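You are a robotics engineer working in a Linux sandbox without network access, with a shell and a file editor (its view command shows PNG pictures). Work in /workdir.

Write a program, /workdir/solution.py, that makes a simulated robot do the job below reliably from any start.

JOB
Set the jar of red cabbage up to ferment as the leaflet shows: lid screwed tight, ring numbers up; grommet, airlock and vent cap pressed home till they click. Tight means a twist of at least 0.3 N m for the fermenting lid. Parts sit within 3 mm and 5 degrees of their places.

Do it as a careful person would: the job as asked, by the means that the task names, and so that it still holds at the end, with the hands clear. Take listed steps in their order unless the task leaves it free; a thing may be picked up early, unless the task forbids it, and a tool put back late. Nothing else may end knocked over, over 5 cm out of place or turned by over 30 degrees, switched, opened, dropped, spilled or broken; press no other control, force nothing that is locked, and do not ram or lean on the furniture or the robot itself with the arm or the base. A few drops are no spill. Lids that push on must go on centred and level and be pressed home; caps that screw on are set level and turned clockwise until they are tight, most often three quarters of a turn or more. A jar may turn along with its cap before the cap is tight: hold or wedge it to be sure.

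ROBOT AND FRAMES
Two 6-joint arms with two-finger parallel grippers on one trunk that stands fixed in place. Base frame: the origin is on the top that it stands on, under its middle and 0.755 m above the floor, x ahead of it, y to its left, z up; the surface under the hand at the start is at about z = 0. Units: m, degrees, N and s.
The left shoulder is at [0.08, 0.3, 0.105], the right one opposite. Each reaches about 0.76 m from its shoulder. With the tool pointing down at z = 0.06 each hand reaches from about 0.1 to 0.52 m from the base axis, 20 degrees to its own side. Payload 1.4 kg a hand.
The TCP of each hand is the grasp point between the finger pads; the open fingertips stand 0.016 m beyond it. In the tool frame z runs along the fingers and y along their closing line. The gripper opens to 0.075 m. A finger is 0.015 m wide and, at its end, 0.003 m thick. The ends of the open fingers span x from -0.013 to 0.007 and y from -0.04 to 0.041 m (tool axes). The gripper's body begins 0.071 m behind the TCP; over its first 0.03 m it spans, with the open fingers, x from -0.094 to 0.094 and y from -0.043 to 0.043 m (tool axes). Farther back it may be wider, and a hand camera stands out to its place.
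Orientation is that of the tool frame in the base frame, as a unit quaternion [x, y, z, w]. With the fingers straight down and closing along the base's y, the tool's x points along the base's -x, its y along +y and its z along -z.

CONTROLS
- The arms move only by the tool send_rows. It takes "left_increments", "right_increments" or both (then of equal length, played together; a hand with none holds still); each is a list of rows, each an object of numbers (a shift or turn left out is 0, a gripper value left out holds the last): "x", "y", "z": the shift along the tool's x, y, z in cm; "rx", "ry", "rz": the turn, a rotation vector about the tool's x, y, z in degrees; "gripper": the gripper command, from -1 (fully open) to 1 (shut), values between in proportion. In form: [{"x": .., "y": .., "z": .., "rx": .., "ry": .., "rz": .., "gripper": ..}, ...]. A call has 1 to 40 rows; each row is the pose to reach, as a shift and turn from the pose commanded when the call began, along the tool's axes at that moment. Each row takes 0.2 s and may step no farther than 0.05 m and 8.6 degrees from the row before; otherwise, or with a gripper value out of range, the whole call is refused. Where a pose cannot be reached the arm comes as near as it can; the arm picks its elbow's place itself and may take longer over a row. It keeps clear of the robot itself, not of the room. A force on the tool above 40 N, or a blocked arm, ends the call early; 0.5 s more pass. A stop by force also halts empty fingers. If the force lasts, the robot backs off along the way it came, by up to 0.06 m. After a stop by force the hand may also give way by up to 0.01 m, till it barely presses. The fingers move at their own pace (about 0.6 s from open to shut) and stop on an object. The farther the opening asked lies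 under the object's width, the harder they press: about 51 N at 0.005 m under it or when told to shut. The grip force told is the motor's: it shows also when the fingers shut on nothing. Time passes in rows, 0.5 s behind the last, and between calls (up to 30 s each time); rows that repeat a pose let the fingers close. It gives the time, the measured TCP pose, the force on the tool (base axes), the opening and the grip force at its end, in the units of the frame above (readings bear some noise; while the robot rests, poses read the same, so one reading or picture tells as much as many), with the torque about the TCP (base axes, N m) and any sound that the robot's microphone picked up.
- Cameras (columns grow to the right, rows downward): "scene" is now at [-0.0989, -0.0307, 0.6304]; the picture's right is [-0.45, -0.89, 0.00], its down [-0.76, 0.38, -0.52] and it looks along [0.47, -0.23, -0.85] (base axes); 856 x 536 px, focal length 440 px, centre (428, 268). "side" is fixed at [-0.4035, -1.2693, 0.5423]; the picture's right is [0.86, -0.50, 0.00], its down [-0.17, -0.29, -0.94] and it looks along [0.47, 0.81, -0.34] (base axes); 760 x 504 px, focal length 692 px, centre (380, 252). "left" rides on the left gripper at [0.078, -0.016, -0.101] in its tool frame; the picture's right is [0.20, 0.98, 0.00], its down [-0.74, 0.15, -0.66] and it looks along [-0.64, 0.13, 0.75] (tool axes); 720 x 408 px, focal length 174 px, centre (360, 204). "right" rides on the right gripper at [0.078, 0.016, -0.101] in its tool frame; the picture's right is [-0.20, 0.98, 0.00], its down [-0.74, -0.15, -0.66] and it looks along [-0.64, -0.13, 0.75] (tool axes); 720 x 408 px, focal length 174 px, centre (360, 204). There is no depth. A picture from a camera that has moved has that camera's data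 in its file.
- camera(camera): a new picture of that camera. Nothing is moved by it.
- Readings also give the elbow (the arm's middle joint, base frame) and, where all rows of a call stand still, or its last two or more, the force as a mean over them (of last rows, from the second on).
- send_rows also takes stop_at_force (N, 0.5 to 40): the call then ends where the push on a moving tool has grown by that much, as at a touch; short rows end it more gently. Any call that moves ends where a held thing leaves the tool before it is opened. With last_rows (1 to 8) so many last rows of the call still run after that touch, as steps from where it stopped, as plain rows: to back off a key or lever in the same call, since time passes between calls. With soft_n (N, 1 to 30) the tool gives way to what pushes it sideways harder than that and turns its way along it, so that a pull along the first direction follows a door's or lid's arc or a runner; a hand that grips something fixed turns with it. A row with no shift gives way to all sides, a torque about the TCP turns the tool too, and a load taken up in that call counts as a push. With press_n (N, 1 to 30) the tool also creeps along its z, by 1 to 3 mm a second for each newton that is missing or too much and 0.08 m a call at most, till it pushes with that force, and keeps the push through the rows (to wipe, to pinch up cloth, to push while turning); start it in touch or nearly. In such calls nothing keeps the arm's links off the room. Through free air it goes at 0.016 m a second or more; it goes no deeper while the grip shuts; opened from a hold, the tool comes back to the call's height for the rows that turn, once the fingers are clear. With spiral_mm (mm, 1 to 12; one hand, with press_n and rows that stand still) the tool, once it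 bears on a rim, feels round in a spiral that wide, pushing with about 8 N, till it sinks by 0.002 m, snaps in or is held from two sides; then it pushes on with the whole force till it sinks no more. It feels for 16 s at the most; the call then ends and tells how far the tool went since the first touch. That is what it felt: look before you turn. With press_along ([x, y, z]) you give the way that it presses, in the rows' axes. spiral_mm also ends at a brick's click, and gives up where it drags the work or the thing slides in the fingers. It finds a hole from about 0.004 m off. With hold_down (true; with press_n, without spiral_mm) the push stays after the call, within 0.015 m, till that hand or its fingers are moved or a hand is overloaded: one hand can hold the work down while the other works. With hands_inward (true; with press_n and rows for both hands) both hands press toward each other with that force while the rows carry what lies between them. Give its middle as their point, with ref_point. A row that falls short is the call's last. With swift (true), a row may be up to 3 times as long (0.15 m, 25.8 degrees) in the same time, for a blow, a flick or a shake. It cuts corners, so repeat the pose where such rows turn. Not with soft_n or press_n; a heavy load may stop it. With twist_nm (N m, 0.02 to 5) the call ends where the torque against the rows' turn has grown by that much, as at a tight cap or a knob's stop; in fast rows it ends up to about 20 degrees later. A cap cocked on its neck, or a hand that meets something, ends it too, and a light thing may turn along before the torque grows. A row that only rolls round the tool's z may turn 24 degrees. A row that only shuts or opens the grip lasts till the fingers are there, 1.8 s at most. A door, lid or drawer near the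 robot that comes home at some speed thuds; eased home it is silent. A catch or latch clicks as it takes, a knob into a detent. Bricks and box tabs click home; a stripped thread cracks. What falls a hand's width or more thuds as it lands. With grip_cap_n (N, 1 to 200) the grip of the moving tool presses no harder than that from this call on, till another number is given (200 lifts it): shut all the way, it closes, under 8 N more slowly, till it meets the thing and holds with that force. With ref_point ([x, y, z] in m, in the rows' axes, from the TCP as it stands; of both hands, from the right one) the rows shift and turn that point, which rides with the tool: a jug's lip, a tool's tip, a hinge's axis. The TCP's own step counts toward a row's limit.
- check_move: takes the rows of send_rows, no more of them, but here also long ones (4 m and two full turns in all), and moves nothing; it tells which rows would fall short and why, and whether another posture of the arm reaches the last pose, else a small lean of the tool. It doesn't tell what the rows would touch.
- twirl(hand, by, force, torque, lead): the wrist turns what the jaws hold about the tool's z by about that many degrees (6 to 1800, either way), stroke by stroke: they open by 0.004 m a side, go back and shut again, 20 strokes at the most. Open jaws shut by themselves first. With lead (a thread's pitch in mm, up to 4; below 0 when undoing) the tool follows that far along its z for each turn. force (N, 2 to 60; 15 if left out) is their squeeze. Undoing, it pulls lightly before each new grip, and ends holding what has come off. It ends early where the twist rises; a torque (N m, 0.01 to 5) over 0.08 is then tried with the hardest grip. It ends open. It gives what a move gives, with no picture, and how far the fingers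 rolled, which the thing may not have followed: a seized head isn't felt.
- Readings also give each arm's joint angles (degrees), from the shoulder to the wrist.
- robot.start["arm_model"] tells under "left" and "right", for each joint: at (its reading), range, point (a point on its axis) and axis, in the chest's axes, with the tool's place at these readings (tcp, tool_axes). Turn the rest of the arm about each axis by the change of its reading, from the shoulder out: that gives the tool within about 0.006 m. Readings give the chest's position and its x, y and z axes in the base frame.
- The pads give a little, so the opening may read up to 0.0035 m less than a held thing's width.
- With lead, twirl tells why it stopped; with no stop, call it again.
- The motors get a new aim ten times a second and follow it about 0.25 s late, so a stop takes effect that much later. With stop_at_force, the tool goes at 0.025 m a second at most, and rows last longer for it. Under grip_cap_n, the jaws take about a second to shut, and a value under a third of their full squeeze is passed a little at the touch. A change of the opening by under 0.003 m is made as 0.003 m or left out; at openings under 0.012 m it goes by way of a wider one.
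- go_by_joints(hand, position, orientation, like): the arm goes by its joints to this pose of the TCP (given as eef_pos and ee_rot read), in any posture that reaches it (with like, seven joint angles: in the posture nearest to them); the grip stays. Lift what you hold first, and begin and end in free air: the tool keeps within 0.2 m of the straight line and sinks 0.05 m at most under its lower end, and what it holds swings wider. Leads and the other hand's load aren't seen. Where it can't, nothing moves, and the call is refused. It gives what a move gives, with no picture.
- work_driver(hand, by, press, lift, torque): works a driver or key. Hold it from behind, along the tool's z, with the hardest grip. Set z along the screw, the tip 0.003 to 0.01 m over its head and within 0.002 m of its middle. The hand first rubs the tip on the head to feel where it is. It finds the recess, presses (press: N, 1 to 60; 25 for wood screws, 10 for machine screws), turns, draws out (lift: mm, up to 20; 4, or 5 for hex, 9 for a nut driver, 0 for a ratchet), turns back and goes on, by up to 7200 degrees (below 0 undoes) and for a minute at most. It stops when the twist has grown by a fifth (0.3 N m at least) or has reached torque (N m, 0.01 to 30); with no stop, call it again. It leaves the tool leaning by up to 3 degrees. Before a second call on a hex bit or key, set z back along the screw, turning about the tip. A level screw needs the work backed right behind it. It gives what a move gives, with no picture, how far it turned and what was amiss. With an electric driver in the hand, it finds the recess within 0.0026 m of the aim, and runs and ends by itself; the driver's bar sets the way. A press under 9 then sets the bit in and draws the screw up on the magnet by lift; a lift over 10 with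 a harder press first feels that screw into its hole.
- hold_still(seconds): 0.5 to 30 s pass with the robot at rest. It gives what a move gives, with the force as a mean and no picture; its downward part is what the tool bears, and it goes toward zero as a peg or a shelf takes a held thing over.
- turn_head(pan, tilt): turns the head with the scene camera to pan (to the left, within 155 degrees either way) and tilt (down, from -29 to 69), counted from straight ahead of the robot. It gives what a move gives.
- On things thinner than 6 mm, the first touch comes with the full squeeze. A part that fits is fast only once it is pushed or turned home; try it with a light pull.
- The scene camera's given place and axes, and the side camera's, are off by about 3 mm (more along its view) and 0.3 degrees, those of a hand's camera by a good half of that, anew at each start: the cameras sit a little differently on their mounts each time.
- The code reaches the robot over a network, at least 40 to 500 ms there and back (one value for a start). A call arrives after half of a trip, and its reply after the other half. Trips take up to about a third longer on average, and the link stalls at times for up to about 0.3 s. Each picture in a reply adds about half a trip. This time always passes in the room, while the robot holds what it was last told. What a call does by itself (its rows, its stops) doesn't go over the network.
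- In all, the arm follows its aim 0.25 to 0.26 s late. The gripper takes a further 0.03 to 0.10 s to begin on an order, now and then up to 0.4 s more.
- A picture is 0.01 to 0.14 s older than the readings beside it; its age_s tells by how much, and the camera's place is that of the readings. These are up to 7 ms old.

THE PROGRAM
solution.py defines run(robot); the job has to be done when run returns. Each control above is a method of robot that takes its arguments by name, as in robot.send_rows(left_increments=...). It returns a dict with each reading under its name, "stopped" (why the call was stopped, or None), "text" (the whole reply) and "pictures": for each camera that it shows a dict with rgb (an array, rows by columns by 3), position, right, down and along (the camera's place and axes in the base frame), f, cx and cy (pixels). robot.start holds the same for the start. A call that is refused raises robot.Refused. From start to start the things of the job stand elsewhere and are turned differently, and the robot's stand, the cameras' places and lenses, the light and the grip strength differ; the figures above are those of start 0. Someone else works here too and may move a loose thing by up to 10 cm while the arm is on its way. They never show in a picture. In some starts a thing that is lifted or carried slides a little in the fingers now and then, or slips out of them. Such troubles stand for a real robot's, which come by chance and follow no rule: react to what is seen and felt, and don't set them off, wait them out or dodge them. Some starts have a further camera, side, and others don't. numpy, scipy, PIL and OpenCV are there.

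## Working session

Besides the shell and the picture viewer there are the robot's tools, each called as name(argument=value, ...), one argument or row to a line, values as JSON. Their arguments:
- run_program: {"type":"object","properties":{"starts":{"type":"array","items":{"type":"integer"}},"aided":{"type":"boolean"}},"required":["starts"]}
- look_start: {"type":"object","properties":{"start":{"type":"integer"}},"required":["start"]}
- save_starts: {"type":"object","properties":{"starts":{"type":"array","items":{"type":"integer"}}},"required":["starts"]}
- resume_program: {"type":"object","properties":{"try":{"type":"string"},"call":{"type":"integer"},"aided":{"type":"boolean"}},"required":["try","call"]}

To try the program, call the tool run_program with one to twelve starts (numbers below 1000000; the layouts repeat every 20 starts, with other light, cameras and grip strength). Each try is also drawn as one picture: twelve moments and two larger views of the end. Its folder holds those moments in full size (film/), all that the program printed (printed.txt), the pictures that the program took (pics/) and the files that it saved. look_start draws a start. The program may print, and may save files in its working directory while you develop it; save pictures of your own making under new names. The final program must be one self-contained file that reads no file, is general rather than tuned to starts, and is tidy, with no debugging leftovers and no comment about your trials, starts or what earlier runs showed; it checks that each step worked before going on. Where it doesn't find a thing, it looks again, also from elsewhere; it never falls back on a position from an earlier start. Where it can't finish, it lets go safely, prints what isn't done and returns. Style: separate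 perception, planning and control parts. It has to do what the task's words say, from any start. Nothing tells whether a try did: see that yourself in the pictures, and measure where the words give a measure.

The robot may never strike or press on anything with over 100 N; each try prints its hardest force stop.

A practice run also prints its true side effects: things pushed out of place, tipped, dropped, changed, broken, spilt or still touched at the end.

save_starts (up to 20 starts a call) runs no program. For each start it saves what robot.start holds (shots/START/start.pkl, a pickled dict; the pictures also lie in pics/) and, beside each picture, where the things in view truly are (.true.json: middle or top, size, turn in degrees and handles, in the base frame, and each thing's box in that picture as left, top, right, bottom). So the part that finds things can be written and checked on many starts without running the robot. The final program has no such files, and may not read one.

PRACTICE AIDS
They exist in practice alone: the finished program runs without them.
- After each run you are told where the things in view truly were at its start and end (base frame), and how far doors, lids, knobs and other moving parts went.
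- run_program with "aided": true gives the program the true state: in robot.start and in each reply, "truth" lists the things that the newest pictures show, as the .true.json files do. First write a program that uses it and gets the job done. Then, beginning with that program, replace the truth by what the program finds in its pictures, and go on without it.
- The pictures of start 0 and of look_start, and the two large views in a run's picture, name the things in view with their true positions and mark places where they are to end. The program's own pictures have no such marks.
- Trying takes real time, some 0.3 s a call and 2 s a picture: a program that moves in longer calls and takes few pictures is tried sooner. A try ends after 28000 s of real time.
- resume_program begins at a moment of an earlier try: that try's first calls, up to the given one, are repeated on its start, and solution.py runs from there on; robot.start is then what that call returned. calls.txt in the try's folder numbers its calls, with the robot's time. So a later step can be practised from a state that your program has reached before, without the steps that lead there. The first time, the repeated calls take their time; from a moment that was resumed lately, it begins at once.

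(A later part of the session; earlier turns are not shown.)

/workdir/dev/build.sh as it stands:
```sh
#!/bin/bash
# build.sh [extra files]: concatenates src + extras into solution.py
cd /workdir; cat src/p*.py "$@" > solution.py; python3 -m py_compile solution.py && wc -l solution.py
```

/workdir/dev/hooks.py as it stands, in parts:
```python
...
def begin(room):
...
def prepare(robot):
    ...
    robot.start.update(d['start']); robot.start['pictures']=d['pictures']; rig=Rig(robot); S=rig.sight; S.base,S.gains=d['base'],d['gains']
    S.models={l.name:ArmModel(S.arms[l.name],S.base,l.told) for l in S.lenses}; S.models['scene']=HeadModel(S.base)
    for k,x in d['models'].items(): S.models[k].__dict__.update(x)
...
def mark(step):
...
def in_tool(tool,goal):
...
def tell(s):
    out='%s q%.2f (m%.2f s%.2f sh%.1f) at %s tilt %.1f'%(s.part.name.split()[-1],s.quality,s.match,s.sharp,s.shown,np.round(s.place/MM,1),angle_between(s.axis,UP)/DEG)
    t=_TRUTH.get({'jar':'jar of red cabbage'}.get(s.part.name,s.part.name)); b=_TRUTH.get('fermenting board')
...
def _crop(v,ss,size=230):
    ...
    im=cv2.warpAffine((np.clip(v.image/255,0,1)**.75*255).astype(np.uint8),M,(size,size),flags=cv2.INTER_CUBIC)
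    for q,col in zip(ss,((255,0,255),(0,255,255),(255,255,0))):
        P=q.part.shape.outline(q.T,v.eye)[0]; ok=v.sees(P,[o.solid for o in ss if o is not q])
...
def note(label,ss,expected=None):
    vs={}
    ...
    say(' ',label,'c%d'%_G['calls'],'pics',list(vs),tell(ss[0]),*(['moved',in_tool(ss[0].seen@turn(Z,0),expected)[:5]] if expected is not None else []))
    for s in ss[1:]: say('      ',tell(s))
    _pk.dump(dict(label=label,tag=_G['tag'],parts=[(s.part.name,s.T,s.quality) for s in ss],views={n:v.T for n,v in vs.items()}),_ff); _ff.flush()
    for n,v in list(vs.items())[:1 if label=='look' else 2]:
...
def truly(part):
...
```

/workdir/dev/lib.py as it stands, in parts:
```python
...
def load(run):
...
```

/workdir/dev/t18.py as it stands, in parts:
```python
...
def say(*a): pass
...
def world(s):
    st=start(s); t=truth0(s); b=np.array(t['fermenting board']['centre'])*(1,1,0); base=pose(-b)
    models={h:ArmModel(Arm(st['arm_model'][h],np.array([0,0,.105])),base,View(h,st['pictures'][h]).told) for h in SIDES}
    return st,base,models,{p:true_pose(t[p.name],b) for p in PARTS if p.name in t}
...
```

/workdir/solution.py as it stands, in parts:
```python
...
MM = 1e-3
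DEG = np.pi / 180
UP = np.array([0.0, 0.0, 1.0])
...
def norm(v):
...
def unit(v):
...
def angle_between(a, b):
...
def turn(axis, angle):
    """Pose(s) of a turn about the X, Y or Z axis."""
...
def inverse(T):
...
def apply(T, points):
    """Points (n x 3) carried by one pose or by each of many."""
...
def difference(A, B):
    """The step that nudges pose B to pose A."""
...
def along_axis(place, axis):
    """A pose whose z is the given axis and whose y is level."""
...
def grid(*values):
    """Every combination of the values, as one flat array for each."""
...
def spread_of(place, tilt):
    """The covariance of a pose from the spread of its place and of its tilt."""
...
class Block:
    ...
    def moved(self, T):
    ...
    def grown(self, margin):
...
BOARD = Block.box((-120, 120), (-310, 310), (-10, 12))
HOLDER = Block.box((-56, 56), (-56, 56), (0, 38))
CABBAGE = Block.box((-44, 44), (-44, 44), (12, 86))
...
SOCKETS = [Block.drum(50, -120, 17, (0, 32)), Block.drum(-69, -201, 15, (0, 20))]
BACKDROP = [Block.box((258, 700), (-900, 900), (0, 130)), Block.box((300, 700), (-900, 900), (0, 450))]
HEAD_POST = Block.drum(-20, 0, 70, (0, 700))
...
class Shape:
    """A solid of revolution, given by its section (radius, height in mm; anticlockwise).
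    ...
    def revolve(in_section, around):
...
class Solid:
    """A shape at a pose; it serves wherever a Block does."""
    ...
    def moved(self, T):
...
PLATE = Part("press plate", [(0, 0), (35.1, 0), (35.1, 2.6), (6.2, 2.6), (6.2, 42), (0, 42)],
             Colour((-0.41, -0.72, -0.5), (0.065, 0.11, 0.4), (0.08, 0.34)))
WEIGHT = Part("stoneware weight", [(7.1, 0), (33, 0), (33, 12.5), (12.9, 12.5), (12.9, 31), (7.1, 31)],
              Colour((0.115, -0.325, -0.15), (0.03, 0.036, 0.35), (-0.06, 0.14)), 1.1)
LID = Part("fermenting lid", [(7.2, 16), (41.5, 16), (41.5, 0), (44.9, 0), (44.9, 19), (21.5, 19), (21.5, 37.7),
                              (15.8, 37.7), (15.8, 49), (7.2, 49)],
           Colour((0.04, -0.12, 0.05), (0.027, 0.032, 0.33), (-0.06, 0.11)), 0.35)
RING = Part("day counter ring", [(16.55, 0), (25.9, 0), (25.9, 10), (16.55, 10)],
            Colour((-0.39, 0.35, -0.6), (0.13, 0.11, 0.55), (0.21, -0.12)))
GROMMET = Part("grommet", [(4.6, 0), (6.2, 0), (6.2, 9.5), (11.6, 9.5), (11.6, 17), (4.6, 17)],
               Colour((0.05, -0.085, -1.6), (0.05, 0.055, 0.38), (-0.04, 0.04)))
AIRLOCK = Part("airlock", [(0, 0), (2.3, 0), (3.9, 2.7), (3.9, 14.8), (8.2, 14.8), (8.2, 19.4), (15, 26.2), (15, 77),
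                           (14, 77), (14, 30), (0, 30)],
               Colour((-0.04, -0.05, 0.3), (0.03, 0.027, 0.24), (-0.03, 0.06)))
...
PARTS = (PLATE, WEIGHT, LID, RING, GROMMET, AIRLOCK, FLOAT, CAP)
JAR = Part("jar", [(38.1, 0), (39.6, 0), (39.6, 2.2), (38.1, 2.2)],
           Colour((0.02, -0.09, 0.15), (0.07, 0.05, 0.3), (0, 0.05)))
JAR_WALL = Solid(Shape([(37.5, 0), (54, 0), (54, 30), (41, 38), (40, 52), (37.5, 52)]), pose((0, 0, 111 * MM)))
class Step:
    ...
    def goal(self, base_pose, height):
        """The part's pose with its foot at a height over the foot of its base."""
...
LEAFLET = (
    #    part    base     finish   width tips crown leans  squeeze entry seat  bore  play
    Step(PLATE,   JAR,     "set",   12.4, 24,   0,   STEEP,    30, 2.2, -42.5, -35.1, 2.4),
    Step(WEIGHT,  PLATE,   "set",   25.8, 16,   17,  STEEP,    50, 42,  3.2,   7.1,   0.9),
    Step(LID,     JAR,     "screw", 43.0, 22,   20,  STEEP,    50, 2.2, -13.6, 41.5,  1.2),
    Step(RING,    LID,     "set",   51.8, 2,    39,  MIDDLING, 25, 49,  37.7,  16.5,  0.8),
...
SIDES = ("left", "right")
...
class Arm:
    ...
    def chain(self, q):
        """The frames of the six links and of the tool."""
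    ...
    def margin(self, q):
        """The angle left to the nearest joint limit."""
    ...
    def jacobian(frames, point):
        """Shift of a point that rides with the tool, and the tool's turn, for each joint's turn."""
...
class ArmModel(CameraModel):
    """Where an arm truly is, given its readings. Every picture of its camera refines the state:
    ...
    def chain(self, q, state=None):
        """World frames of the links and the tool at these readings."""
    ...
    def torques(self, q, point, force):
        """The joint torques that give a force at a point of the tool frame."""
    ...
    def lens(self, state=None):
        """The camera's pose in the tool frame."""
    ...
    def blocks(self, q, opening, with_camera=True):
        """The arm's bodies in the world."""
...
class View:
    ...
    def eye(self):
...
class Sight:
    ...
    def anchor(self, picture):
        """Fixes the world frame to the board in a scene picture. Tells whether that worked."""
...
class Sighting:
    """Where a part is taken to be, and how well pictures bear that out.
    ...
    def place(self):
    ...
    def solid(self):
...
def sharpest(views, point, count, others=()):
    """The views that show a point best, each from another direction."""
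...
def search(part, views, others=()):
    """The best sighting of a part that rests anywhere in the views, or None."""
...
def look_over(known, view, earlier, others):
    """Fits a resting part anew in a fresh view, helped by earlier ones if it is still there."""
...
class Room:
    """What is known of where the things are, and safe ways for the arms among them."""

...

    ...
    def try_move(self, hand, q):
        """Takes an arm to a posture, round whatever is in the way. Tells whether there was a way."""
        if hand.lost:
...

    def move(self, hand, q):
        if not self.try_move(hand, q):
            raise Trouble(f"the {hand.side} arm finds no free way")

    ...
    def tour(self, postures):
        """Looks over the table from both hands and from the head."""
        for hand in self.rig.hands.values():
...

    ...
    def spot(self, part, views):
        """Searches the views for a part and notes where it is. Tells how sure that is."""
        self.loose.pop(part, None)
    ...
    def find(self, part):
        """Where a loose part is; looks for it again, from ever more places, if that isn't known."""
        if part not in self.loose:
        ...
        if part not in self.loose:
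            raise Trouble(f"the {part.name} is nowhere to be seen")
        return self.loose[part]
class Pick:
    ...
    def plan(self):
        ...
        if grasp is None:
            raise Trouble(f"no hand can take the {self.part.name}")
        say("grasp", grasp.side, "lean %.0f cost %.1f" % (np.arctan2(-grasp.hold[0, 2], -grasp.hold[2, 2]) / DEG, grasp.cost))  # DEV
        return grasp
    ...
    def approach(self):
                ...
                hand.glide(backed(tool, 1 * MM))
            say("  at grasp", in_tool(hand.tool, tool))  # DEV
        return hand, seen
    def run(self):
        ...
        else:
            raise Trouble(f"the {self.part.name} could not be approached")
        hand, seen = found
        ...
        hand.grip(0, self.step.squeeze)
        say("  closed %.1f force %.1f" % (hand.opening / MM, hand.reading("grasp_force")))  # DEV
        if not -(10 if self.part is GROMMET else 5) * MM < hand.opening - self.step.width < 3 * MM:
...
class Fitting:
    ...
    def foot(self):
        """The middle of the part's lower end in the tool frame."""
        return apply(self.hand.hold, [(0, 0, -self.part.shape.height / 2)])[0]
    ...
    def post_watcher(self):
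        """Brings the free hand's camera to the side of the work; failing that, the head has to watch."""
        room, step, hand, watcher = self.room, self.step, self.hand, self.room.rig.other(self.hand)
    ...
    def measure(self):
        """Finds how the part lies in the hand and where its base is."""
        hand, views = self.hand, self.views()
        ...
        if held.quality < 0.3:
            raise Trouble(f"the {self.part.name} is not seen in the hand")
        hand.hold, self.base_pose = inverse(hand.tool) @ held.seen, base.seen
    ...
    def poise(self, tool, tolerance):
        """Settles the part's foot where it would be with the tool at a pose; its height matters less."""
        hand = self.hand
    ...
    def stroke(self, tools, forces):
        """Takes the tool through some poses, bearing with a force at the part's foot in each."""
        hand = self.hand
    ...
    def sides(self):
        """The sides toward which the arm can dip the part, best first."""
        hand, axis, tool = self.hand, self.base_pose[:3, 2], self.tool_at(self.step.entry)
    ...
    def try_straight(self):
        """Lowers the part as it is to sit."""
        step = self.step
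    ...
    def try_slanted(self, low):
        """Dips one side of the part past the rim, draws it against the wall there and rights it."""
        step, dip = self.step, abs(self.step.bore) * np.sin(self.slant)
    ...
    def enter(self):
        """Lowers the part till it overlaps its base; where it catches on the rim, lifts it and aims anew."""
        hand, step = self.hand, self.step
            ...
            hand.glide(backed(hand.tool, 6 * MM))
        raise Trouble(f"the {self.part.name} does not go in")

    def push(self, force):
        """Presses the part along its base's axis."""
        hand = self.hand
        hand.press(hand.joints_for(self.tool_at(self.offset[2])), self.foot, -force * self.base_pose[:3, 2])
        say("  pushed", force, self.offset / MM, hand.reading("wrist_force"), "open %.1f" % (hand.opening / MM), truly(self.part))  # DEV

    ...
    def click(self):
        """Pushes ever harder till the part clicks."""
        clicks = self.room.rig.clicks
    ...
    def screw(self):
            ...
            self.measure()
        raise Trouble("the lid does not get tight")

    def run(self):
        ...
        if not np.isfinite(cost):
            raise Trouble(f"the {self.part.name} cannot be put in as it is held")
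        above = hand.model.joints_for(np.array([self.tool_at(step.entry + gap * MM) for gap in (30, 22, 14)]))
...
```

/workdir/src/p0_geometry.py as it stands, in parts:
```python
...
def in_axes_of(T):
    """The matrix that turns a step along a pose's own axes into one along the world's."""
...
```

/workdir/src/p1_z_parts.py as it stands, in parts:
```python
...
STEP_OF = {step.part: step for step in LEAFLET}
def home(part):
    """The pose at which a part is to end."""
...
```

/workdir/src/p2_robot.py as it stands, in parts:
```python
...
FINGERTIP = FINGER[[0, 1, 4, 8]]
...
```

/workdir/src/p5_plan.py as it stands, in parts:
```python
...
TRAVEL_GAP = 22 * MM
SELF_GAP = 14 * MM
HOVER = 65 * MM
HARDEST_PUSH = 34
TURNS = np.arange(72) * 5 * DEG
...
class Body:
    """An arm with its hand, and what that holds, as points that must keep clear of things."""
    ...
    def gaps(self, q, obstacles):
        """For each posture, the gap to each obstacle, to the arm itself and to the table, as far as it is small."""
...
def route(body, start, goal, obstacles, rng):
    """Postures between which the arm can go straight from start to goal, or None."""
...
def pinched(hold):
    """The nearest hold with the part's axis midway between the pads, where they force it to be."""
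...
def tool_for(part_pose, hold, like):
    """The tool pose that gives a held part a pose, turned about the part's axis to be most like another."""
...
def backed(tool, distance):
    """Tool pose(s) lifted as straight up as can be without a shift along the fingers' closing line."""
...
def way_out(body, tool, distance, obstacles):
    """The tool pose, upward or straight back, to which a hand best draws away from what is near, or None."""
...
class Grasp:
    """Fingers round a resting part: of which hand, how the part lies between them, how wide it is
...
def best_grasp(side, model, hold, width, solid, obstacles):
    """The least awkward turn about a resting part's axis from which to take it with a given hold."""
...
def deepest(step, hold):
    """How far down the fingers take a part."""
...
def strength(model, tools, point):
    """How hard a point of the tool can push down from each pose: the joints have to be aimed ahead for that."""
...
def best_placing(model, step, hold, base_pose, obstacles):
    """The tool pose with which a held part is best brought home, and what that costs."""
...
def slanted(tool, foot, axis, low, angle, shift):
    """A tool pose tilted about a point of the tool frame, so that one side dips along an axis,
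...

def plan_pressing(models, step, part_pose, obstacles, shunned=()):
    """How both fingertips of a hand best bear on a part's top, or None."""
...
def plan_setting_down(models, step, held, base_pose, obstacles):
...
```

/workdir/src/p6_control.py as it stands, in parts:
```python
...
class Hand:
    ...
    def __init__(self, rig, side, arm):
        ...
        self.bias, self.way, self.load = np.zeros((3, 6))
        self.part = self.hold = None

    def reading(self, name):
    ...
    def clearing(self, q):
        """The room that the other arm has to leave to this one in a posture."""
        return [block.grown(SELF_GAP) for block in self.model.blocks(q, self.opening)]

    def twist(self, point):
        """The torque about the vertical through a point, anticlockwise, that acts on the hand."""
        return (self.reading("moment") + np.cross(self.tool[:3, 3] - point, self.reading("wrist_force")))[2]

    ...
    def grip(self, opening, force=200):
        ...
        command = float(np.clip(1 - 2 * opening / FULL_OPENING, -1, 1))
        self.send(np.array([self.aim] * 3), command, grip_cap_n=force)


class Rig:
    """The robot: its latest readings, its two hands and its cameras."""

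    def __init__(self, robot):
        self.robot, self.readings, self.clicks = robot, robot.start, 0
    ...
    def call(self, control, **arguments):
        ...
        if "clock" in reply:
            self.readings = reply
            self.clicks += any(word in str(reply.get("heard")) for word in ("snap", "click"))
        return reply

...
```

View /workdir/runs/023_start11/pics/000_scene.png

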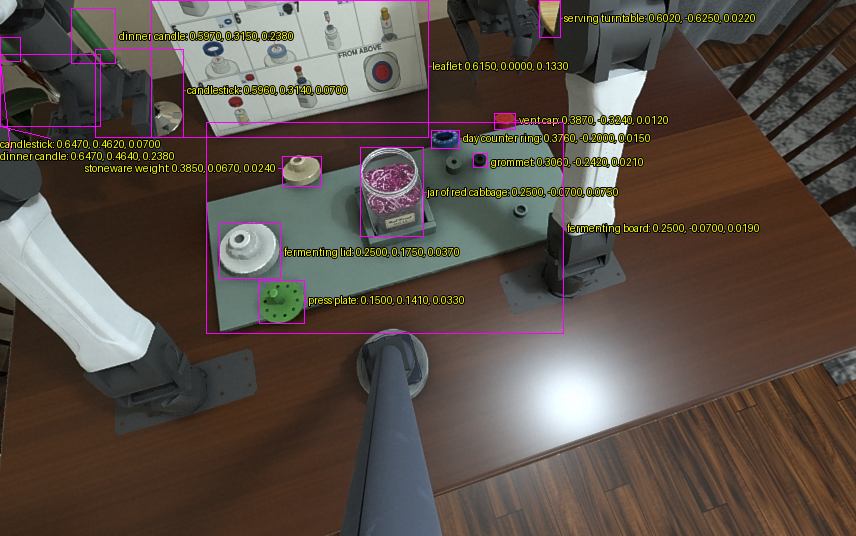

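View /workdir/runs/023_start11/pics/000_side.png

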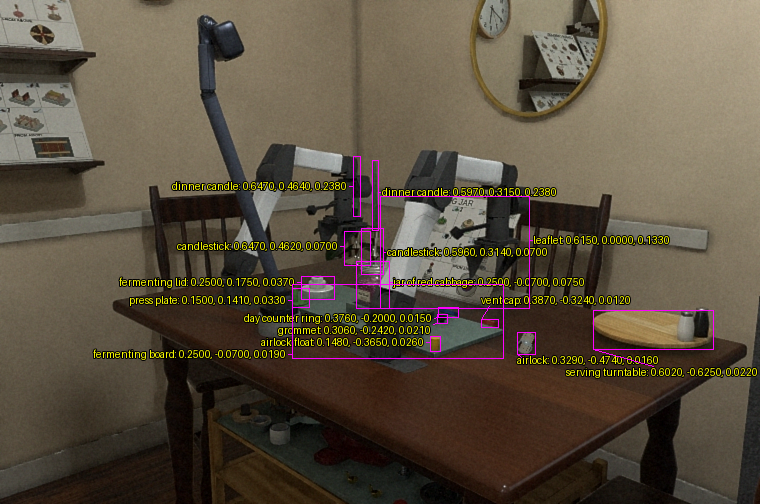

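```bash
cd /workdir && python3 - <<'E'
def sub(f,a,b):
    s=open(f).read(); assert s.count(a)==1,(f,a); open(f,'w').write(s.replace(a,b))
sub('src/p5_plan.py','SELF_GAP = 14 * MM\n','SELF_GAP = 7 * MM\nARMS_GAP = 14 * MM\n')
f='src/p6_control.py'
sub(f,'block.grown(SELF_GAP)','block.grown(ARMS_GAP)')
sub(f,'''        self.part = self.hold = None
''','''        self.part = self.hold = self.width = None
''')
sub(f,'''        self.send(np.array([self.aim] * 3), command, grip_cap_n=force)
''','''        self.send(np.array([self.aim] * 3), command, grip_cap_n=force)

    def spread(self, opening):
        """Sets empty fingers to an opening, unless they have it."""
        if abs(self.opening - opening) > 1.5 * MM:
            self.grip(opening)
''')
sub(f,'''            self.readings = reply
            self.clicks += any(word in str(reply.get("heard")) for word in ("snap", "click"))
''','''            self.readings = reply
        self.clicks += any(word in str(reply.get("heard")) for word in ("snap", "click"))
''')
E
cat > src/p7_job.py <<'E'


# ======================================================================================
# The job
# ======================================================================================

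FIRST_POSTURE = (0, 0.3, 0.2, 20)
SURVEY = ((25, 0.4, 0.26, 35, 30, -20), (55, 0.22, 0.2, 15, -20), (0, 0.25, 0.2, 16))
SECOND_SURVEY = ((-25, 0.36, 0.24, 32), (5, 0.42, 0.22, 32), (38, 0.42, 0.27, 40, -25, 20), (80, 0.17, 0.22, 18),
                 (25, 0.2, 0.22, 18, 30), (-60, 0.2, 0.22, 18))
PARKED = (-30, 0.22, 0.2, 16)
HEAD_TURNS = ((0, 60), (-25, 58), (25, 58), (0, 45))
SURE, PLAUSIBLE = 0.55, 0.4
FIRM, LOOSE = spread_of(0.3 * MM, 0.25 * DEG), spread_of(2 * MM, 3 * DEG)
IN_HAND = spread_of(np.array([2, 0.8, 2]) * MM, np.array([1.5, 3, 1.5]) * DEG)
TIGHT, FREE_TWIST = 0.45, 0.15
ATTEMPTS = 7


class Room:
    """What is known of where the things are, and safe ways for the arms among them."""

    def __init__(self, rig):
        self.rig, self.rng = rig, np.random.default_rng(0)
        self.fixed = [BOARD, HOLDER, CABBAGE, JAR_WALL, *SOCKETS, *BACKDROP, HEAD_POST.moved(rig.sight.base)]
        self.loose, self.views = {}, []
        self.placed = {JAR: Sighting(JAR, home(JAR), FIRM)}

    def solids(self, *but):
        return [sighting.solid for part, sighting in (*self.loose.items(), *self.placed.items())
                if part not in (JAR, *but)]

    def obstacles(self, hand, *but):
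        other = self.rig.other(hand)
        return self.fixed + self.solids(*but) + other.clearing(other.q)

    def landmarks(self):
        """The placed parts that show from outside and stay where they are."""
        shown = (LID, RING, GROMMET, AIRLOCK) if LID in self.placed else (JAR,)
        return [self.placed[part] for part in shown if part in self.placed]

    def look(self, camera, picture=None):
        held = [Solid(hand.part.shape, hand.tool @ hand.hold) for hand in self.rig.hands.values() if hand.part]
        return self.rig.look(camera, self.solids() + held, picture)

    def try_move(self, hand, q):
        """Takes an arm to a posture, round whatever is in the way. Tells whether there was a way."""
        if hand.lost:
            hand.jump(hand.q)
        nodes = route(hand.body, hand.q, q, self.obstacles(hand), self.rng)
        if nodes is not None:
            hand.travel(nodes, (24 if hand.part else 32) * MM)
        return nodes is not None

    def move(self, hand, q):
        if not self.try_move(hand, q):
            raise Trouble(f"the {hand.side} arm finds no free way")

    def park(self, hand):
        q = standing(hand.model, hand.side, *PARKED)
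        if np.abs(hand.q - q).max() > 5 * DEG:
            self.move(hand, q)

    def withdraw(self, hand):
        """Draws a hand away from whatever it is close to."""
        body, obstacles = hand.body, self.obstacles(hand)
        if body.gaps(hand.q, obstacles).min() < 12 * MM:
            tool = way_out(body, hand.tool, 40 * MM, obstacles)
            if tool is not None:
                hand.glide(tool)

    def take(self, hand, part, hold, width):
        """Shuts the fingers on a part."""
        hand.grip(0, STEP_OF[part].squeeze)
        say("  closed %.1f force %.1f" % (hand.opening / MM, hand.reading("grasp_force")))  # DEV
        if not -(10 if part is GROMMET else 5) * MM < hand.opening - width < 3 * MM:
            hand.grip(width + 12 * MM)
            raise Trouble(f"the fingers did not close on the {part.name}")
        hand.part, hand.hold, hand.width = part, hold, width
        del self.loose[part]

    def release(self, hand, frame=np.eye(4)):
        """Lets go of a part and notes where that leaves it; the frame takes the world to how the hand sees it."""
        hand.ease()
        self.loose[hand.part] = Sighting(hand.part, inverse(frame) @ hand.tool @ hand.hold, LOOSE)
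        hand.part = None
        hand.grip(hand.width + 10 * MM)

    def set_down(self, hand):
        """Puts a held part on a free spot of the board."""
        step = STEP_OF[hand.part]
        way = plan_setting_down(self.rig.sight.models, step, Grasp(hand.side, hand.hold, hand.width),
                                home(step.base), self.fixed + self.solids())
        if way is None:
            raise Trouble(f"there is no spot for the {step.part.name}")
        say("  setting down at", (way.tool @ way.hold)[:3, 3] / MM, (way.tool @ way.hold)[:3, 2], "cost %.1f" % way.cost)  # DEV
        self.park(self.rig.other(hand))
        self.move(hand, hand.joints_for(backed(way.tool, HOVER)))
        hand.glide(backed(way.tool, 15 * MM), 15 * MM)
        self.look(hand.side)
        hand.glide(backed(way.tool, -2 * MM), 4 * MM)
        self.release(hand)
        hand.glide(backed(way.tool, HOVER), 15 * MM)
        self.views = []

    def watch(self, hand, points, line, elevation, hiding=(), keep_clear=()):
        """Brings a hand's camera to where it sees some points well. Tells whether there was such a place."""
        postures = vantages(hand.model, self.rig.sight.lenses[hand.side], points, line, elevation,
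                            [HOLDER, CABBAGE, *hiding], [*self.obstacles(hand), *keep_clear], self.rng)
        return any(self.try_move(hand, q) for q in postures[:5])

    def tour(self, postures):
        """Looks over the table from both hands and from the head."""
        for hand in self.rig.hands.values():
            self.park(self.rig.other(hand))
            for posture in postures:
                q = standing(hand.model, hand.side, *posture)
                free = hand.arm.margin(q) > 2 * DEG and hand.body.gaps(q, self.obstacles(hand)).min() > TRAVEL_GAP
                if free and self.try_move(hand, q):
                    self.views.append(self.look(hand.side))
            self.park(hand)
            self.views.append(self.look(hand.side))
        self.views.append(self.look("scene"))

    def survey(self, start_pictures):
        self.views = [self.look(camera, start_pictures[camera]) for camera in ("scene", *SIDES)]
        for hand in self.rig.hands.values():
            hand.jump(standing(hand.model, hand.side, *FIRST_POSTURE))
        self.tour(SURVEY)
        for part in PARTS:
            self.spot(part, self.views)

    def spot(self, part, views):
        """Searches the views for a part and notes where it is. Tells how sure that is."""
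        self.loose.pop(part, None)
        sighting = search(part, views, self.solids())
        say("spot", part.name, sighting and tell(sighting))  # DEV
        if sighting is None or sighting.quality < PLAUSIBLE:
            return 0.0
        self.loose[part] = sighting
        return sighting.quality

    def close_views(self, points, line=None, elevation=45 * DEG):
        """Views of some points from close by, one from each hand that gets there."""
        views = []
        for hand in self.rig.hands.values():
            self.park(self.rig.other(hand))
            if self.watch(hand, points, line, elevation):
                views.append(self.look(hand.side))
        return views

    def look_closer(self, part):
        """Finds a part anew, with the help of close views of where it is taken to be."""
        views = self.close_views(self.loose[part].solid.corners)
        self.views += views
        self.spot(part, views + [self.look("scene")])

    def find(self, part):
        """Where a loose part is; looks for it again, from ever more places, if that isn't known."""
        if part not in self.loose:
            self.views = []
            for postures in (SURVEY, SECOND_SURVEY):
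                self.tour(postures)
                if self.spot(part, self.views) > SURE:
                    break
        if part not in self.loose:
            raise Trouble(f"the {part.name} is nowhere to be seen")
        return self.loose[part]

    def engaged(self, step, T):
        return step.engaged(self.placed[step.base].T, T)

    def empty_hands(self):
        """Makes both hands let go safely, whatever they were about, and parks them."""
        for hand in sorted(self.rig.hands.values(), key=lambda hand: hand.part is None):
            if hand.load.any():
                hand.ease()
            if hand.part:
                hand.grip(0, STEP_OF[hand.part].squeeze)
                if hand.opening < 4 * MM:
                    say("  LOST", hand.part.name)  # DEV
                    hand.part = None
                elif self.engaged(STEP_OF[hand.part], hand.tool @ hand.hold):
                    self.release(hand)
            self.withdraw(hand)
            if hand.part:
                self.set_down(hand)
            self.park(hand)


class Pick:
    """Takes hold of a loose part, so that it can be put in its place."""

    def __init__(self, room, step, shunned):
        self.room, self.step, self.part, self.shunned = room, step, step.part, shunned
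        self.views = []

    def plan(self):
        """Gives a grasp, and whether the part can go straight to its place with it."""
        room, step = self.room, self.step
        for planner in (plan_transfer, plan_transfer, plan_shifting):
            grasp = planner(room.rig.sight.models, step, room.find(self.part).T, room.placed[step.base].T,
                            room.fixed + room.solids(self.part), self.shunned)
            if grasp:
                say("grasp", planner.__name__, grasp.side, "lean %.0f cost %.1f" % (np.arctan2(-grasp.hold[0, 2], -grasp.hold[2, 2]) / DEG, grasp.cost))  # DEV
                return grasp, planner is plan_transfer
            if not self.views:
                room.look_closer(self.part)
                self.views = sharpest(room.views, room.find(self.part).place, 2)
        del room.loose[self.part]
        raise Trouble(f"no hand can take the {self.part.name}")

    def check(self, hand):
        """Looks at the part again. Gives its sighting, or None if it is not where it was."""
        room = self.room
        known, others = room.loose[self.part], room.solids(self.part)
        view = room.look(hand.side)
        earlier = self.views[-2:] or (room.views and sharpest(room.views, known.place, 2, others))
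        sighting = look_over(known, view, earlier, others)
        note("look", [sighting])  # DEV
        if sighting.quality > PLAUSIBLE and norm(sighting.place - known.place) < 8 * MM:
            room.loose[self.part] = sighting
            self.views.append(view)
            return sighting
        self.views, room.views = [], [view, room.look("scene")]
        room.spot(self.part, room.views)
        return None

    def approach(self, hand, grasp):
        """Brings open fingers round the part. Gives its pose as the hand sees it, or None if it has moved."""
        room = self.room
        room.park(room.rig.other(hand))
        hand.spread(grasp.opening)
        room.move(hand, hand.joints_for(backed(grasp.tool, HOVER)))
        sighting = self.check(hand)
        if sighting is None:
            return None
        better = best_grasp(hand.side, hand.model, grasp.hold, grasp.width, sighting.solid,
                            room.fixed + room.solids(self.part))
        if not np.isfinite(better.cost):
            return None
        hand.spread(better.opening)
        tool = tool_for(sighting.seen, grasp.hold, better.tool)
        if angle_between(tool[:3, Y], grasp.tool[:3, Y]) > 12 * DEG:
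            room.move(hand, hand.joints_for(backed(better.tool, HOVER)))
        top = sighting.solid.corners[:, Z].max() - apply(better.tool, FINGERTIP)[:, Z].min()
        hand.glide(backed(tool, top + 8 * MM), 15 * MM)
        for last in (False, True):
            sighting = self.check(hand)
            if sighting is None:
                hand.glide(backed(tool, HOVER), 15 * MM)
                return None
            tool = tool_for(sighting.seen, grasp.hold, tool)
            if last:
                hand.reach(tool, (0.7, 0.6, 1.0), 0.9 * MM)
            else:
                hand.glide(backed(tool, 1 * MM))
            say("  at grasp", in_tool(hand.tool, tool))  # DEV
        return sighting.seen

    def run(self):
        """Gives the hand that holds the part: lifted, unless it sits on its base already."""
        room = self.room
        for _ in range(7):
            grasp, direct = self.plan()
            hand = room.rig.hands[grasp.side]
            seen = self.approach(hand, grasp)
            if seen is None:
                continue
            engaged, hold = room.engaged(self.step, room.loose[self.part].T), inverse(hand.tool) @ seen
            self.shunned.append(grasp)
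            room.take(hand, self.part, pinched(hold) if grasp.width == self.step.width else hold, grasp.width)
            if not (direct and engaged):
                hand.glide(backed(hand.tool, HOVER - 10 * MM), 12 * MM)
            if direct:
                return hand
            room.set_down(hand)
            self.views = []
        raise Trouble(f"the {self.part.name} could not be approached")


class Work:
    """A hand at work on a part on the jar, while the other hand's camera watches from the side."""

    def __init__(self, room, step, hand):
        self.room, self.step, self.hand, self.part = room, step, hand, step.part
        self.watcher, self.frame, self.like = "scene", np.eye(4), hand.tool

    @property
    def base_pose(self):
        """The pose of what the part goes on, as this hand sees it."""
        return self.frame @ self.room.placed[self.step.base].T

    @property
    def axis(self):
        return self.base_pose[:3, Z]

    @property
    def foot(self):
        """The middle of the part's lower end in the tool frame."""
        return apply(self.hand.hold, [(0, 0, -self.part.shape.height / 2)])[0]

    @property
    def offset(self):
        return self.step.offset(self.base_pose, self.hand.tool @ self.hand.hold)

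    def tool_at(self, height):
        return tool_for(self.step.goal(self.base_pose, height), self.hand.hold, self.like)

    def post_watcher(self):
        """Brings the free hand's camera to the side of the work; failing that, the head has to watch."""
        room, step, hand = self.room, self.step, self.hand
        tools = np.array([self.tool_at(h) for h in (step.entry, deepest(step, hand.hold), step.entry + 30 * MM)])
        postures = [q for q in hand.model.joints_for(tools) if hand.arm.margin(q) > 0] + [hand.q]
        radius = min(self.part.shape.radius, step.base.shape.radius)
        height, around = grid(np.array([-30, 0, 0, 25]) * MM - self.part.shape.height / 2, TURNS[::9])
        points = apply(step.goal(self.base_pose, step.entry), Shape.revolve(np.c_[radius + 0 * height, height], around))
        line = unit(np.cross(UP, (tools[0] @ hand.model.lens())[:3, 3]))
        watcher = room.rig.other(hand)
        posted = room.watch(watcher, points, line, 22 * DEG, hand.model.blocks(postures[0], hand.opening),
                            [block for q in postures for block in hand.clearing(q)])
        self.watcher = watcher.side if posted else "scene"
        say("  watcher", self.watcher)  # DEV

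    def gauge(self, guess):
        """Measures the part, and the plate if that is its base, against the jar from both cameras."""
        room = self.room
        views, marks = [room.look(self.hand.side), room.look(self.watcher)], room.landmarks()
        aiming = self.step.base is PLATE and not room.engaged(self.step, inverse(self.frame) @ guess.T)
        marks += [room.placed[PLATE]] * aiming
        sighting, *marks = gauge(guess, marks, views, room.solids(self.part, *[mark.part for mark in marks]))
        note("measure" if guess.held else "inspect", [sighting, *marks], guess.T if guess.held else None)  # DEV
        self.frame = sighting.seen @ inverse(sighting.T)
        if aiming:
            room.placed[PLATE] = Sighting(PLATE, marks[-1].T, room.placed[PLATE].cov)
        return sighting

    def locate(self):
        """Measures the part where it has been left."""
        room = self.room
        sighting = room.loose[self.part] = self.gauge(Sighting(self.part, room.loose[self.part].T, LOOSE))
        if sighting.quality < 0.3:
            del room.loose[self.part]
            raise Trouble(f"the {self.part.name} is not where it was left")
        return sighting

    def poise(self, tool, tolerance):
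        """Settles the part's foot where it would be with the tool at a pose; its height matters less."""
        hand = self.hand
        q = hand.joints_for(tool)
        rates = hand.arm.jacobian(hand.model.chain(q), apply(tool, [self.foot])[0])
        measure = np.r_[np.diag([1, 1, 0.4]) @ rates[:3], 0.015 * rates[3:5]]
        hand.settle(q, measure, tolerance, 4)
        say("  poised", measure @ (q - hand.q) / MM)  # DEV

    def stroke(self, tools, forces):
        """Takes the tool through some poses, bearing with a force at the part's foot in each."""
        hand = self.hand
        shares = np.arange(1, 4 * len(tools) + 1) / 4
        ends = np.r_[[hand.q], hand.joints_for(np.array(tools))]
        path, forces = (np.transpose([np.interp(shares, np.arange(len(ends)), column) for column in table.T])
                        for table in (ends, np.r_[[np.zeros(3)], forces]))
        hand.follow(path, hand.model.torques(path, self.foot, forces))

    def push(self, force):
        """Presses the part along its base's axis."""
        hand = self.hand
        hand.press(hand.joints_for(self.tool_at(self.offset[Z])), self.foot, -force * self.axis)
        say("  pushed %.0f" % force, self.offset / MM, hand.reading("wrist_force"), "open %.1f" % (hand.opening / MM), truly(self.part))  # DEV

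    def click(self):
        """Pushes ever harder till the part clicks."""
        rig, clicks = self.room.rig, self.room.rig.clicks
        for force in np.arange(7, strength(self.hand.model, self.hand.tool, self.foot) + 0.1, 3):
            self.push(force)
            if rig.clicks > clicks:
                break
        self.push(4)


class Pressing(Work):
    """Presses home, with the fingertips on its top, a part that sits on its base."""

    def __init__(self, room, step, shunned):
        top = along_axis(room.loose[step.part].place * UP, UP)
        plan = plan_pressing(room.rig.sight.models, step, top, room.fixed + room.solids(step.part, step.base), shunned)
        if plan is None:
            raise Trouble(f"the {step.part.name} cannot be pressed")
        say("pressing", plan.side, "lean %.0f cost %.1f" % (np.arctan2(-plan.hold[0, 2], -plan.hold[2, 2]) / DEG, plan.cost))  # DEV
        super().__init__(room, step, room.rig.hands[plan.side])
        self.hand.hold, self.like = plan.hold, plan.tool
        shunned.append(plan)

    def run(self):
        room, hand, step = self.room, self.hand, self.step
        room.park(room.rig.other(hand))
        hand.spread(step.crown)
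        room.move(hand, hand.joints_for(backed(self.like, 20 * MM)))
        self.post_watcher()
        hand.glide(backed(self.like, 7 * MM))
        sighting = self.locate()
        if not room.engaged(step, sighting.T):
            raise Trouble(f"the {self.part.name} does not sit right to be pressed")
        height = step.offset(self.base_pose, sighting.seen)[Z]
        hand.glide(self.tool_at(height + 3 * MM))
        self.poise(self.tool_at(height + 3 * MM), 0.8 * MM)
        self.stroke([self.tool_at(height), self.tool_at(height - 2 * MM)], np.outer((0, -4), self.axis))
        if step.finish == "click":
            self.click()
        hand.ease()
        hand.glide(backed(hand.tool, 18 * MM))
        hand.grip(40 * MM)


class Fitting(Work):
    """Brings a held part home and lets it go."""

    def __init__(self, room, step, hand):
        super().__init__(room, step, hand)
        self.slant = np.clip(2.5 * MM / abs(step.bore), 3 * DEG, 10 * DEG)

    @property
    def engaged(self):
        return self.step.engaged(self.base_pose, self.hand.tool @ self.hand.hold)

    def measure(self):
        """Finds how the part lies in the hand and where its base is."""
        hand = self.hand
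        cov = in_axes_of(hand.tool) @ IN_HAND @ in_axes_of(hand.tool).T
        held = self.gauge(Sighting(self.part, hand.tool @ pinched(hand.hold), cov, held=True))
        if held.quality < 0.25:
            raise Trouble(f"the {self.part.name} is not seen in the hand")
        hand.hold = inverse(hand.tool) @ held.seen
        say("  offset", self.offset / MM, "entry", self.step.entry / MM, "tilt %.1f" % (angle_between(held.axis, UP) / DEG))  # DEV

    def carry(self):
        """Brings the part over its base, anew if it turns out to have slid in the fingers."""
        room, step, hand = self.room, self.step, self.hand
        for _ in range(3):
            planned = hand.hold
            self.like, cost = best_placing(hand.model, step, planned, self.base_pose, room.fixed + room.solids())
            if not np.isfinite(cost):
                break
            above = hand.model.joints_for(np.array([self.tool_at(step.entry + gap * MM) for gap in (26, 20, 14)]))
            room.park(room.rig.other(hand))
            room.move(hand, above[(hand.arm.margin(above) > 2 * DEG).argmax()])
            self.post_watcher()
            self.measure()
            if angle_between(planned[:3, Z], hand.hold[:3, Z]) < 7 * DEG:
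                return
        raise Trouble(f"the {self.part.name} cannot be put in as it is held")

    def sides(self):
        """The sides toward which the arm can dip the part, best first."""
        hand, axis, tool = self.hand, self.axis, self.tool_at(self.step.entry)
        closing = unit(tool[:3, Y] - axis * (tool[:3, Y] @ axis))
        around = TURNS[::9]
        lows = np.outer(np.cos(around), closing) + np.outer(np.sin(around), np.cross(axis, closing))
        tools = np.array([[slanted(tool, self.foot, axis, low, self.slant, 0)] for low in lows])
        cost = Body(hand.model, hand.opening).cost(tools, self.room.obstacles(hand), -1 * MM) + 2 * np.abs(np.sin(around))
        return list(lows[np.argsort(cost)][:np.isfinite(cost).sum()])

    def try_straight(self):
        """Lowers the part as it is to sit."""
        step = self.step
        self.hand.glide(self.tool_at(step.entry + 4 * MM), 6 * MM)
        self.poise(self.tool_at(step.entry + 3 * MM), 1 * MM)
        self.measure()
        self.poise(self.tool_at(step.entry + 3 * MM), min(0.35 * step.play, 0.7 * MM))
        self.stroke([self.tool_at(step.entry - depth * MM) for depth in (1, 5)], np.outer((0, -3), self.axis))

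    def try_slanted(self, low):
        """Dips one side of the part past the rim, draws it against the wall there and rights it."""
        step, dip = self.step, abs(self.step.bore) * np.sin(self.slant)
        aside = np.sign(step.bore) * (step.play + 1.5 * MM)

        def tool(height, slant, shift):
            return slanted(self.tool_at(step.entry + height), self.foot, self.axis, low, slant, shift)

        self.hand.glide(tool(dip + 3 * MM, self.slant, aside), 6 * MM)
        self.measure()
        self.poise(tool(dip + 2 * MM, self.slant, aside), 0.7 * MM)
        down, across = -self.axis, -np.sign(step.bore) * low
        self.stroke([tool(-1.5 * MM, self.slant, aside), tool(-2.5 * MM, self.slant, -aside),
                     tool(-4 * MM, 0.3 * self.slant, -0.5 * aside), tool(-6 * MM, 0, 0)],
                    [1.0 * down, 1.5 * down + 2 * across, 3 * down + 1.5 * across, 3 * down])

    def enter(self):
        """Lowers the part till it overlaps its base; where it catches on the rim, lifts it and aims anew."""
        hand, step = self.hand, self.step
        sides = self.sides()[:4]
        for low in [None] * 2 * int(step.play > 1.5 * MM) + sides + [None] + sides:
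            if low is None:
                self.try_straight()
            else:
                self.try_slanted(low)
            say("  lowered", low, self.offset / MM, hand.reading("wrist_force"))  # DEV
            self.measure()
            if self.engaged:
                return
            hand.ease()
            hand.glide(backed(hand.tool, max(step.entry - self.offset[Z], 0) + 6 * MM))
        raise Trouble(f"the {self.part.name} does not go in")

    def centre(self):
        """Lowers a part that nothing guides, again till it is in the middle. The weight takes the plate along."""
        hand, lowest = self.hand, deepest(self.step, self.hand.hold)
        if self.part is WEIGHT:
            self.room.placed[PLATE] = Sighting(PLATE, home(PLATE), LOOSE)
        for tolerance in np.array([1.0, 1.1, 1.3, 1.5]) * MM:
            hand.glide(self.tool_at(lowest + 3 * MM), 5 * MM)
            self.measure()
            if self.step.finish == "drop":
                self.poise(self.tool_at(lowest), 0.5 * MM)
            else:
                self.poise(self.tool_at(lowest + 2 * MM), 0.5 * MM)
                self.stroke([self.tool_at(lowest - 1.5 * MM)], [-self.axis])
            self.measure()
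            if norm(self.offset[:2]) < tolerance:
                break

    def seat(self):
        """Takes a guided part down till it bears."""
        self.hand.glide(self.tool_at(max(self.step.seat - 2 * MM, self.offset[Z] - 15 * MM)), 5 * MM)
        self.push(3)
        self.push(5)
        self.measure()

    def strokes(self, sense):
        """Turns the lid on and on (clockwise for a sense of -1), gripping anew where the wrist can go no
        farther. After each move it yields how far that went and the twist against it, less that of free running."""
        hand, room, twists = self.hand, self.room, [FREE_TWIST]

        def swung(tool, angles):
            return self.base_pose @ turn(Z, angles) @ inverse(self.base_pose) @ tool

        def free(direction):
            angles = direction * np.arange(0, 44) * 5 * DEG
            tools = swung(self.tool_at(self.step.seat), angles[1:])[:, None]
            cost = Body(hand.model, hand.width + 10 * MM).cost(tools, room.obstacles(hand), least_margin=3.5 * DEG)
            return angles[:np.logical_and.accumulate(np.isfinite(cost)).sum() + 1]

        for _ in range(10):
            start = self.like = hand.tool
            before, gone, span, twist = hand.q, 0.0, abs(free(sense)[-1]), 0.0
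            while gone < span - DEG:
                step = min(span - gone, (19.5 if twist < 0.08 else 5 if twist < 0.22 else 2) * DEG)
                path = []
                for angle in gone + np.linspace(0, step, int(step / (7 * DEG)) + 2)[1:]:
                    self.like = swung(start, sense * angle)
                    path.append(hand.joints_for(self.tool_at(self.offset[Z] - 0.3 * MM)))
                hand.follow(np.array(path), hand.model.torques(np.array(path), self.foot, -4 * UP), before, 0)
                before, gone = path[-1], gone + step
                twists.append(-sense * hand.twist(self.base_pose[:3, 3]))
                twist = twists[-1] - np.clip(np.percentile(twists, 35), 0.05, 0.25)
                say("  turned %.0f lag %.1f twist %.2f net %.2f" % (gone / DEG, difference(hand.tool, self.like)[5] / DEG, twists[-1], twist), self.offset / MM, hand.reading("wrist_force"))  # DEV
                yield step, twist
            room.release(hand, self.frame)
            self.like = hand.tool
            tools = swung(self.tool_at(self.offset[Z]), free(-sense))
            hand.follow(hand.joints_for(tools))
            hand.reach(tools[-1], (1, 1, 1), 1.2 * MM)
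            room.take(hand, LID, inverse(hand.tool) @ self.frame @ room.loose[LID].T, hand.width)
            self.measure()

    def screw(self, task):
        """Turns the lid till it is tight. If it binds early, it is cocked: then it is turned back and started anew."""
        self.room.park(self.room.rig.other(self.hand))
        self.watcher = "scene"
        for _ in range(3):
            before = 0.0
            for step, twist in self.strokes(-1):
                task.turned += step
                if twist > TIGHT and before > TIGHT / 3:
                    break
                before = twist
            else:
                break
            if task.turned > 240 * DEG:
                task.tight = True
                return
            for step, _ in self.strokes(1):
                task.turned -= step
                if task.turned < -60 * DEG:
                    break
            task.turned = 0.0
        raise Trouble("the lid does not get tight")

    def run(self, task):
        if self.engaged:
            self.post_watcher()
            self.measure()
        else:
            self.carry()
            self.enter()
        if self.step.finish in ("loose", "drop"):
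            self.centre()
        else:
            self.seat()
        if self.step.finish == "screw":
            self.screw(task)
        if self.part is AIRLOCK:
            self.click()
        self.room.release(self.hand, self.frame)
        self.room.withdraw(self.hand)
        if self.step.finish == "screw":
            self.post_watcher()


class Task:
    """One step of the leaflet. It is taken up from wherever its part is, till it is seen to be done."""

    def __init__(self, room, step):
        self.room, self.step, self.part = room, step, step.part
        self.first_clicks, self.turned, self.tight = room.rig.clicks, 0.0, False
        self.grasps, self.pressings = [], []

    @property
    def fast(self):
        """Whether the part has been made fast, as far as it has to be."""
        return {"click": self.room.rig.clicks > self.first_clicks, "screw": self.tight}.get(self.step.finish, True)

    def check_place(self, sighting, attempt):
        """Raises Trouble unless the part is seen in its place. One that has clicked or is tight can be nowhere else."""
        miss = sighting.place - home(self.part)[:3, 3]
        slack = 4.5 * MM if self.step.finish in ("click", "screw") else 3 * MM
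        aside = min(slack, (1.6 + 0.4 * attempt) * MM) if self.part is WEIGHT else slack
        tilt = angle_between(sighting.axis, UP)
        say("  ended", miss / MM, "tilt %.1f" % (tilt / DEG), "fast", self.fast)  # DEV
        if norm(miss[:2]) > aside or abs(miss[Z]) > slack or tilt > max(4.5 * DEG, 0.6 * slack / self.part.shape.radius):
            raise Trouble(f"the {self.part.name} is not in its place")

    def attempt(self, number):
        room, step = self.room, self.step
        work = None
        if not (step.finish in ("click", "set") and room.engaged(step, room.find(self.part).T)):
            work = Fitting(room, step, Pick(room, step, self.grasps).run())
            work.run(self)
        if work is None or not self.fast:
            work = Pressing(room, step, self.pressings)
            work.run()
        if not self.fast:
            raise Trouble(f"the {self.part.name} did not click")
        if step.finish == "drop":
            room.loose[self.part] = Sighting(self.part, home(self.part), LOOSE)
            work.gauge(room.loose[self.part])
        else:
            self.check_place(work.locate(), number)
        seen = room.loose.pop(self.part)
        room.placed[self.part] = (Sighting(PLATE, seen.T, spread_of(1.5 * MM, 1.5 * DEG)) if self.part is PLATE
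                                  else Sighting(self.part, home(self.part), FIRM))

    def run(self):
        for number in range(ATTEMPTS):
            try:
                if number:
                    self.room.empty_hands()
                return self.attempt(number)
            except Trouble as trouble:
                say("TROUBLE", trouble, truly(self.part))  # DEV
                if number == ATTEMPTS - 1:
                    raise


def prepare(robot):
    """Finds the board, if need be with the head turned, and then the parts."""
    rig = Rig(robot)
    pictures = dict(robot.start["pictures"])
    for pan, tilt in HEAD_TURNS:
        if rig.sight.anchor(pictures["scene"]):
            room = Room(rig)
            begin(room)  # DEV
            room.survey(pictures)
            return room
        rig.call("turn_head", pan=pan, tilt=tilt)
        pictures["scene"] = rig.picture("scene")
    raise Trouble("the board is nowhere to be seen")


def run(robot):
    room, to_do = None, list(LEAFLET)
    try:
        room = prepare(robot)
        to_do = [step for step in to_do if step.part not in room.placed]  # DEV
        while to_do:
            mark(to_do[0])  # DEV
            Task(room, to_do[0]).run()
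            to_do.pop(0)
    except Trouble as trouble:
        print(f"Not done: {', '.join(step.part.name for step in to_do)} ({trouble})")
    try:
        if room:
            room.empty_hands()
    except Trouble as trouble:
        print(f"The hands are not clear: {trouble}")
    finish()  # DEV
E
python3 - <<'E'
f='/workdir/dev/hooks.py'
s=open(f).read()
s=s.replace("S.models={l.name:ArmModel(S.arms[l.name],S.base,l.told) for l in S.lenses}","S.models={l.name:ArmModel(S.arms[l.name],S.base,l.told) for l in S.lenses.values()}")
s=s.replace("    for s in ss[1:]: say('      ',tell(s))\n","    if ss[1:]: say('      ',*['%s s%.2f sh%.1f'%(s.part.name.split()[-1],s.sharp,s.shown)+(str(np.round(s.place/MM,1)) if s.part is PLATE else '') for s in ss[1:]],'cam',np.round(difference(ss[0].seen,ss[0].T)[:3]/MM,1))\n")
s=s.replace("for q,col in zip(ss,((255,0,255),(0,255,255),(255,255,0))):","for q,col in zip(ss,[(255,0,255)]+[(0,255,255)]*9):")
s+='''def finish():
    room=_G.get('room')
    if room:
        room.rig.picture('scene'); say('== end t=%.0f cpu %.0f calls %d'%(room.rig.readings['clock'],_time.process_time(),_G['calls']))
        for st in LEAFLET: say('  FINAL',st.part.name,truly(st.part))
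'''
open(f,'w').write(s)
E
dev/build.sh dev/hooks.py && python3 -m pyflakes solution.py 2>/dev/null | head; python3 dev/t18.py 11
```

```text
2590 solution.py
11 pl:r  22 c1.3 o18 we:l  22 c3.5 o18 li:r  30 c3.4 o18 ri:r  25 c2.7 o18 gr:r  25 c3.7 o18(P r  26 c0.9  F34) ai:r  85 c2.2 o18 fl:[SHIFT r -12 c2.4 o18 to [  20. -200.   26.] [-0.  0.  1.] c4.0 7s] ca:r  36 c2.1 o18(P l  42 c1.0  F34) 10s
```

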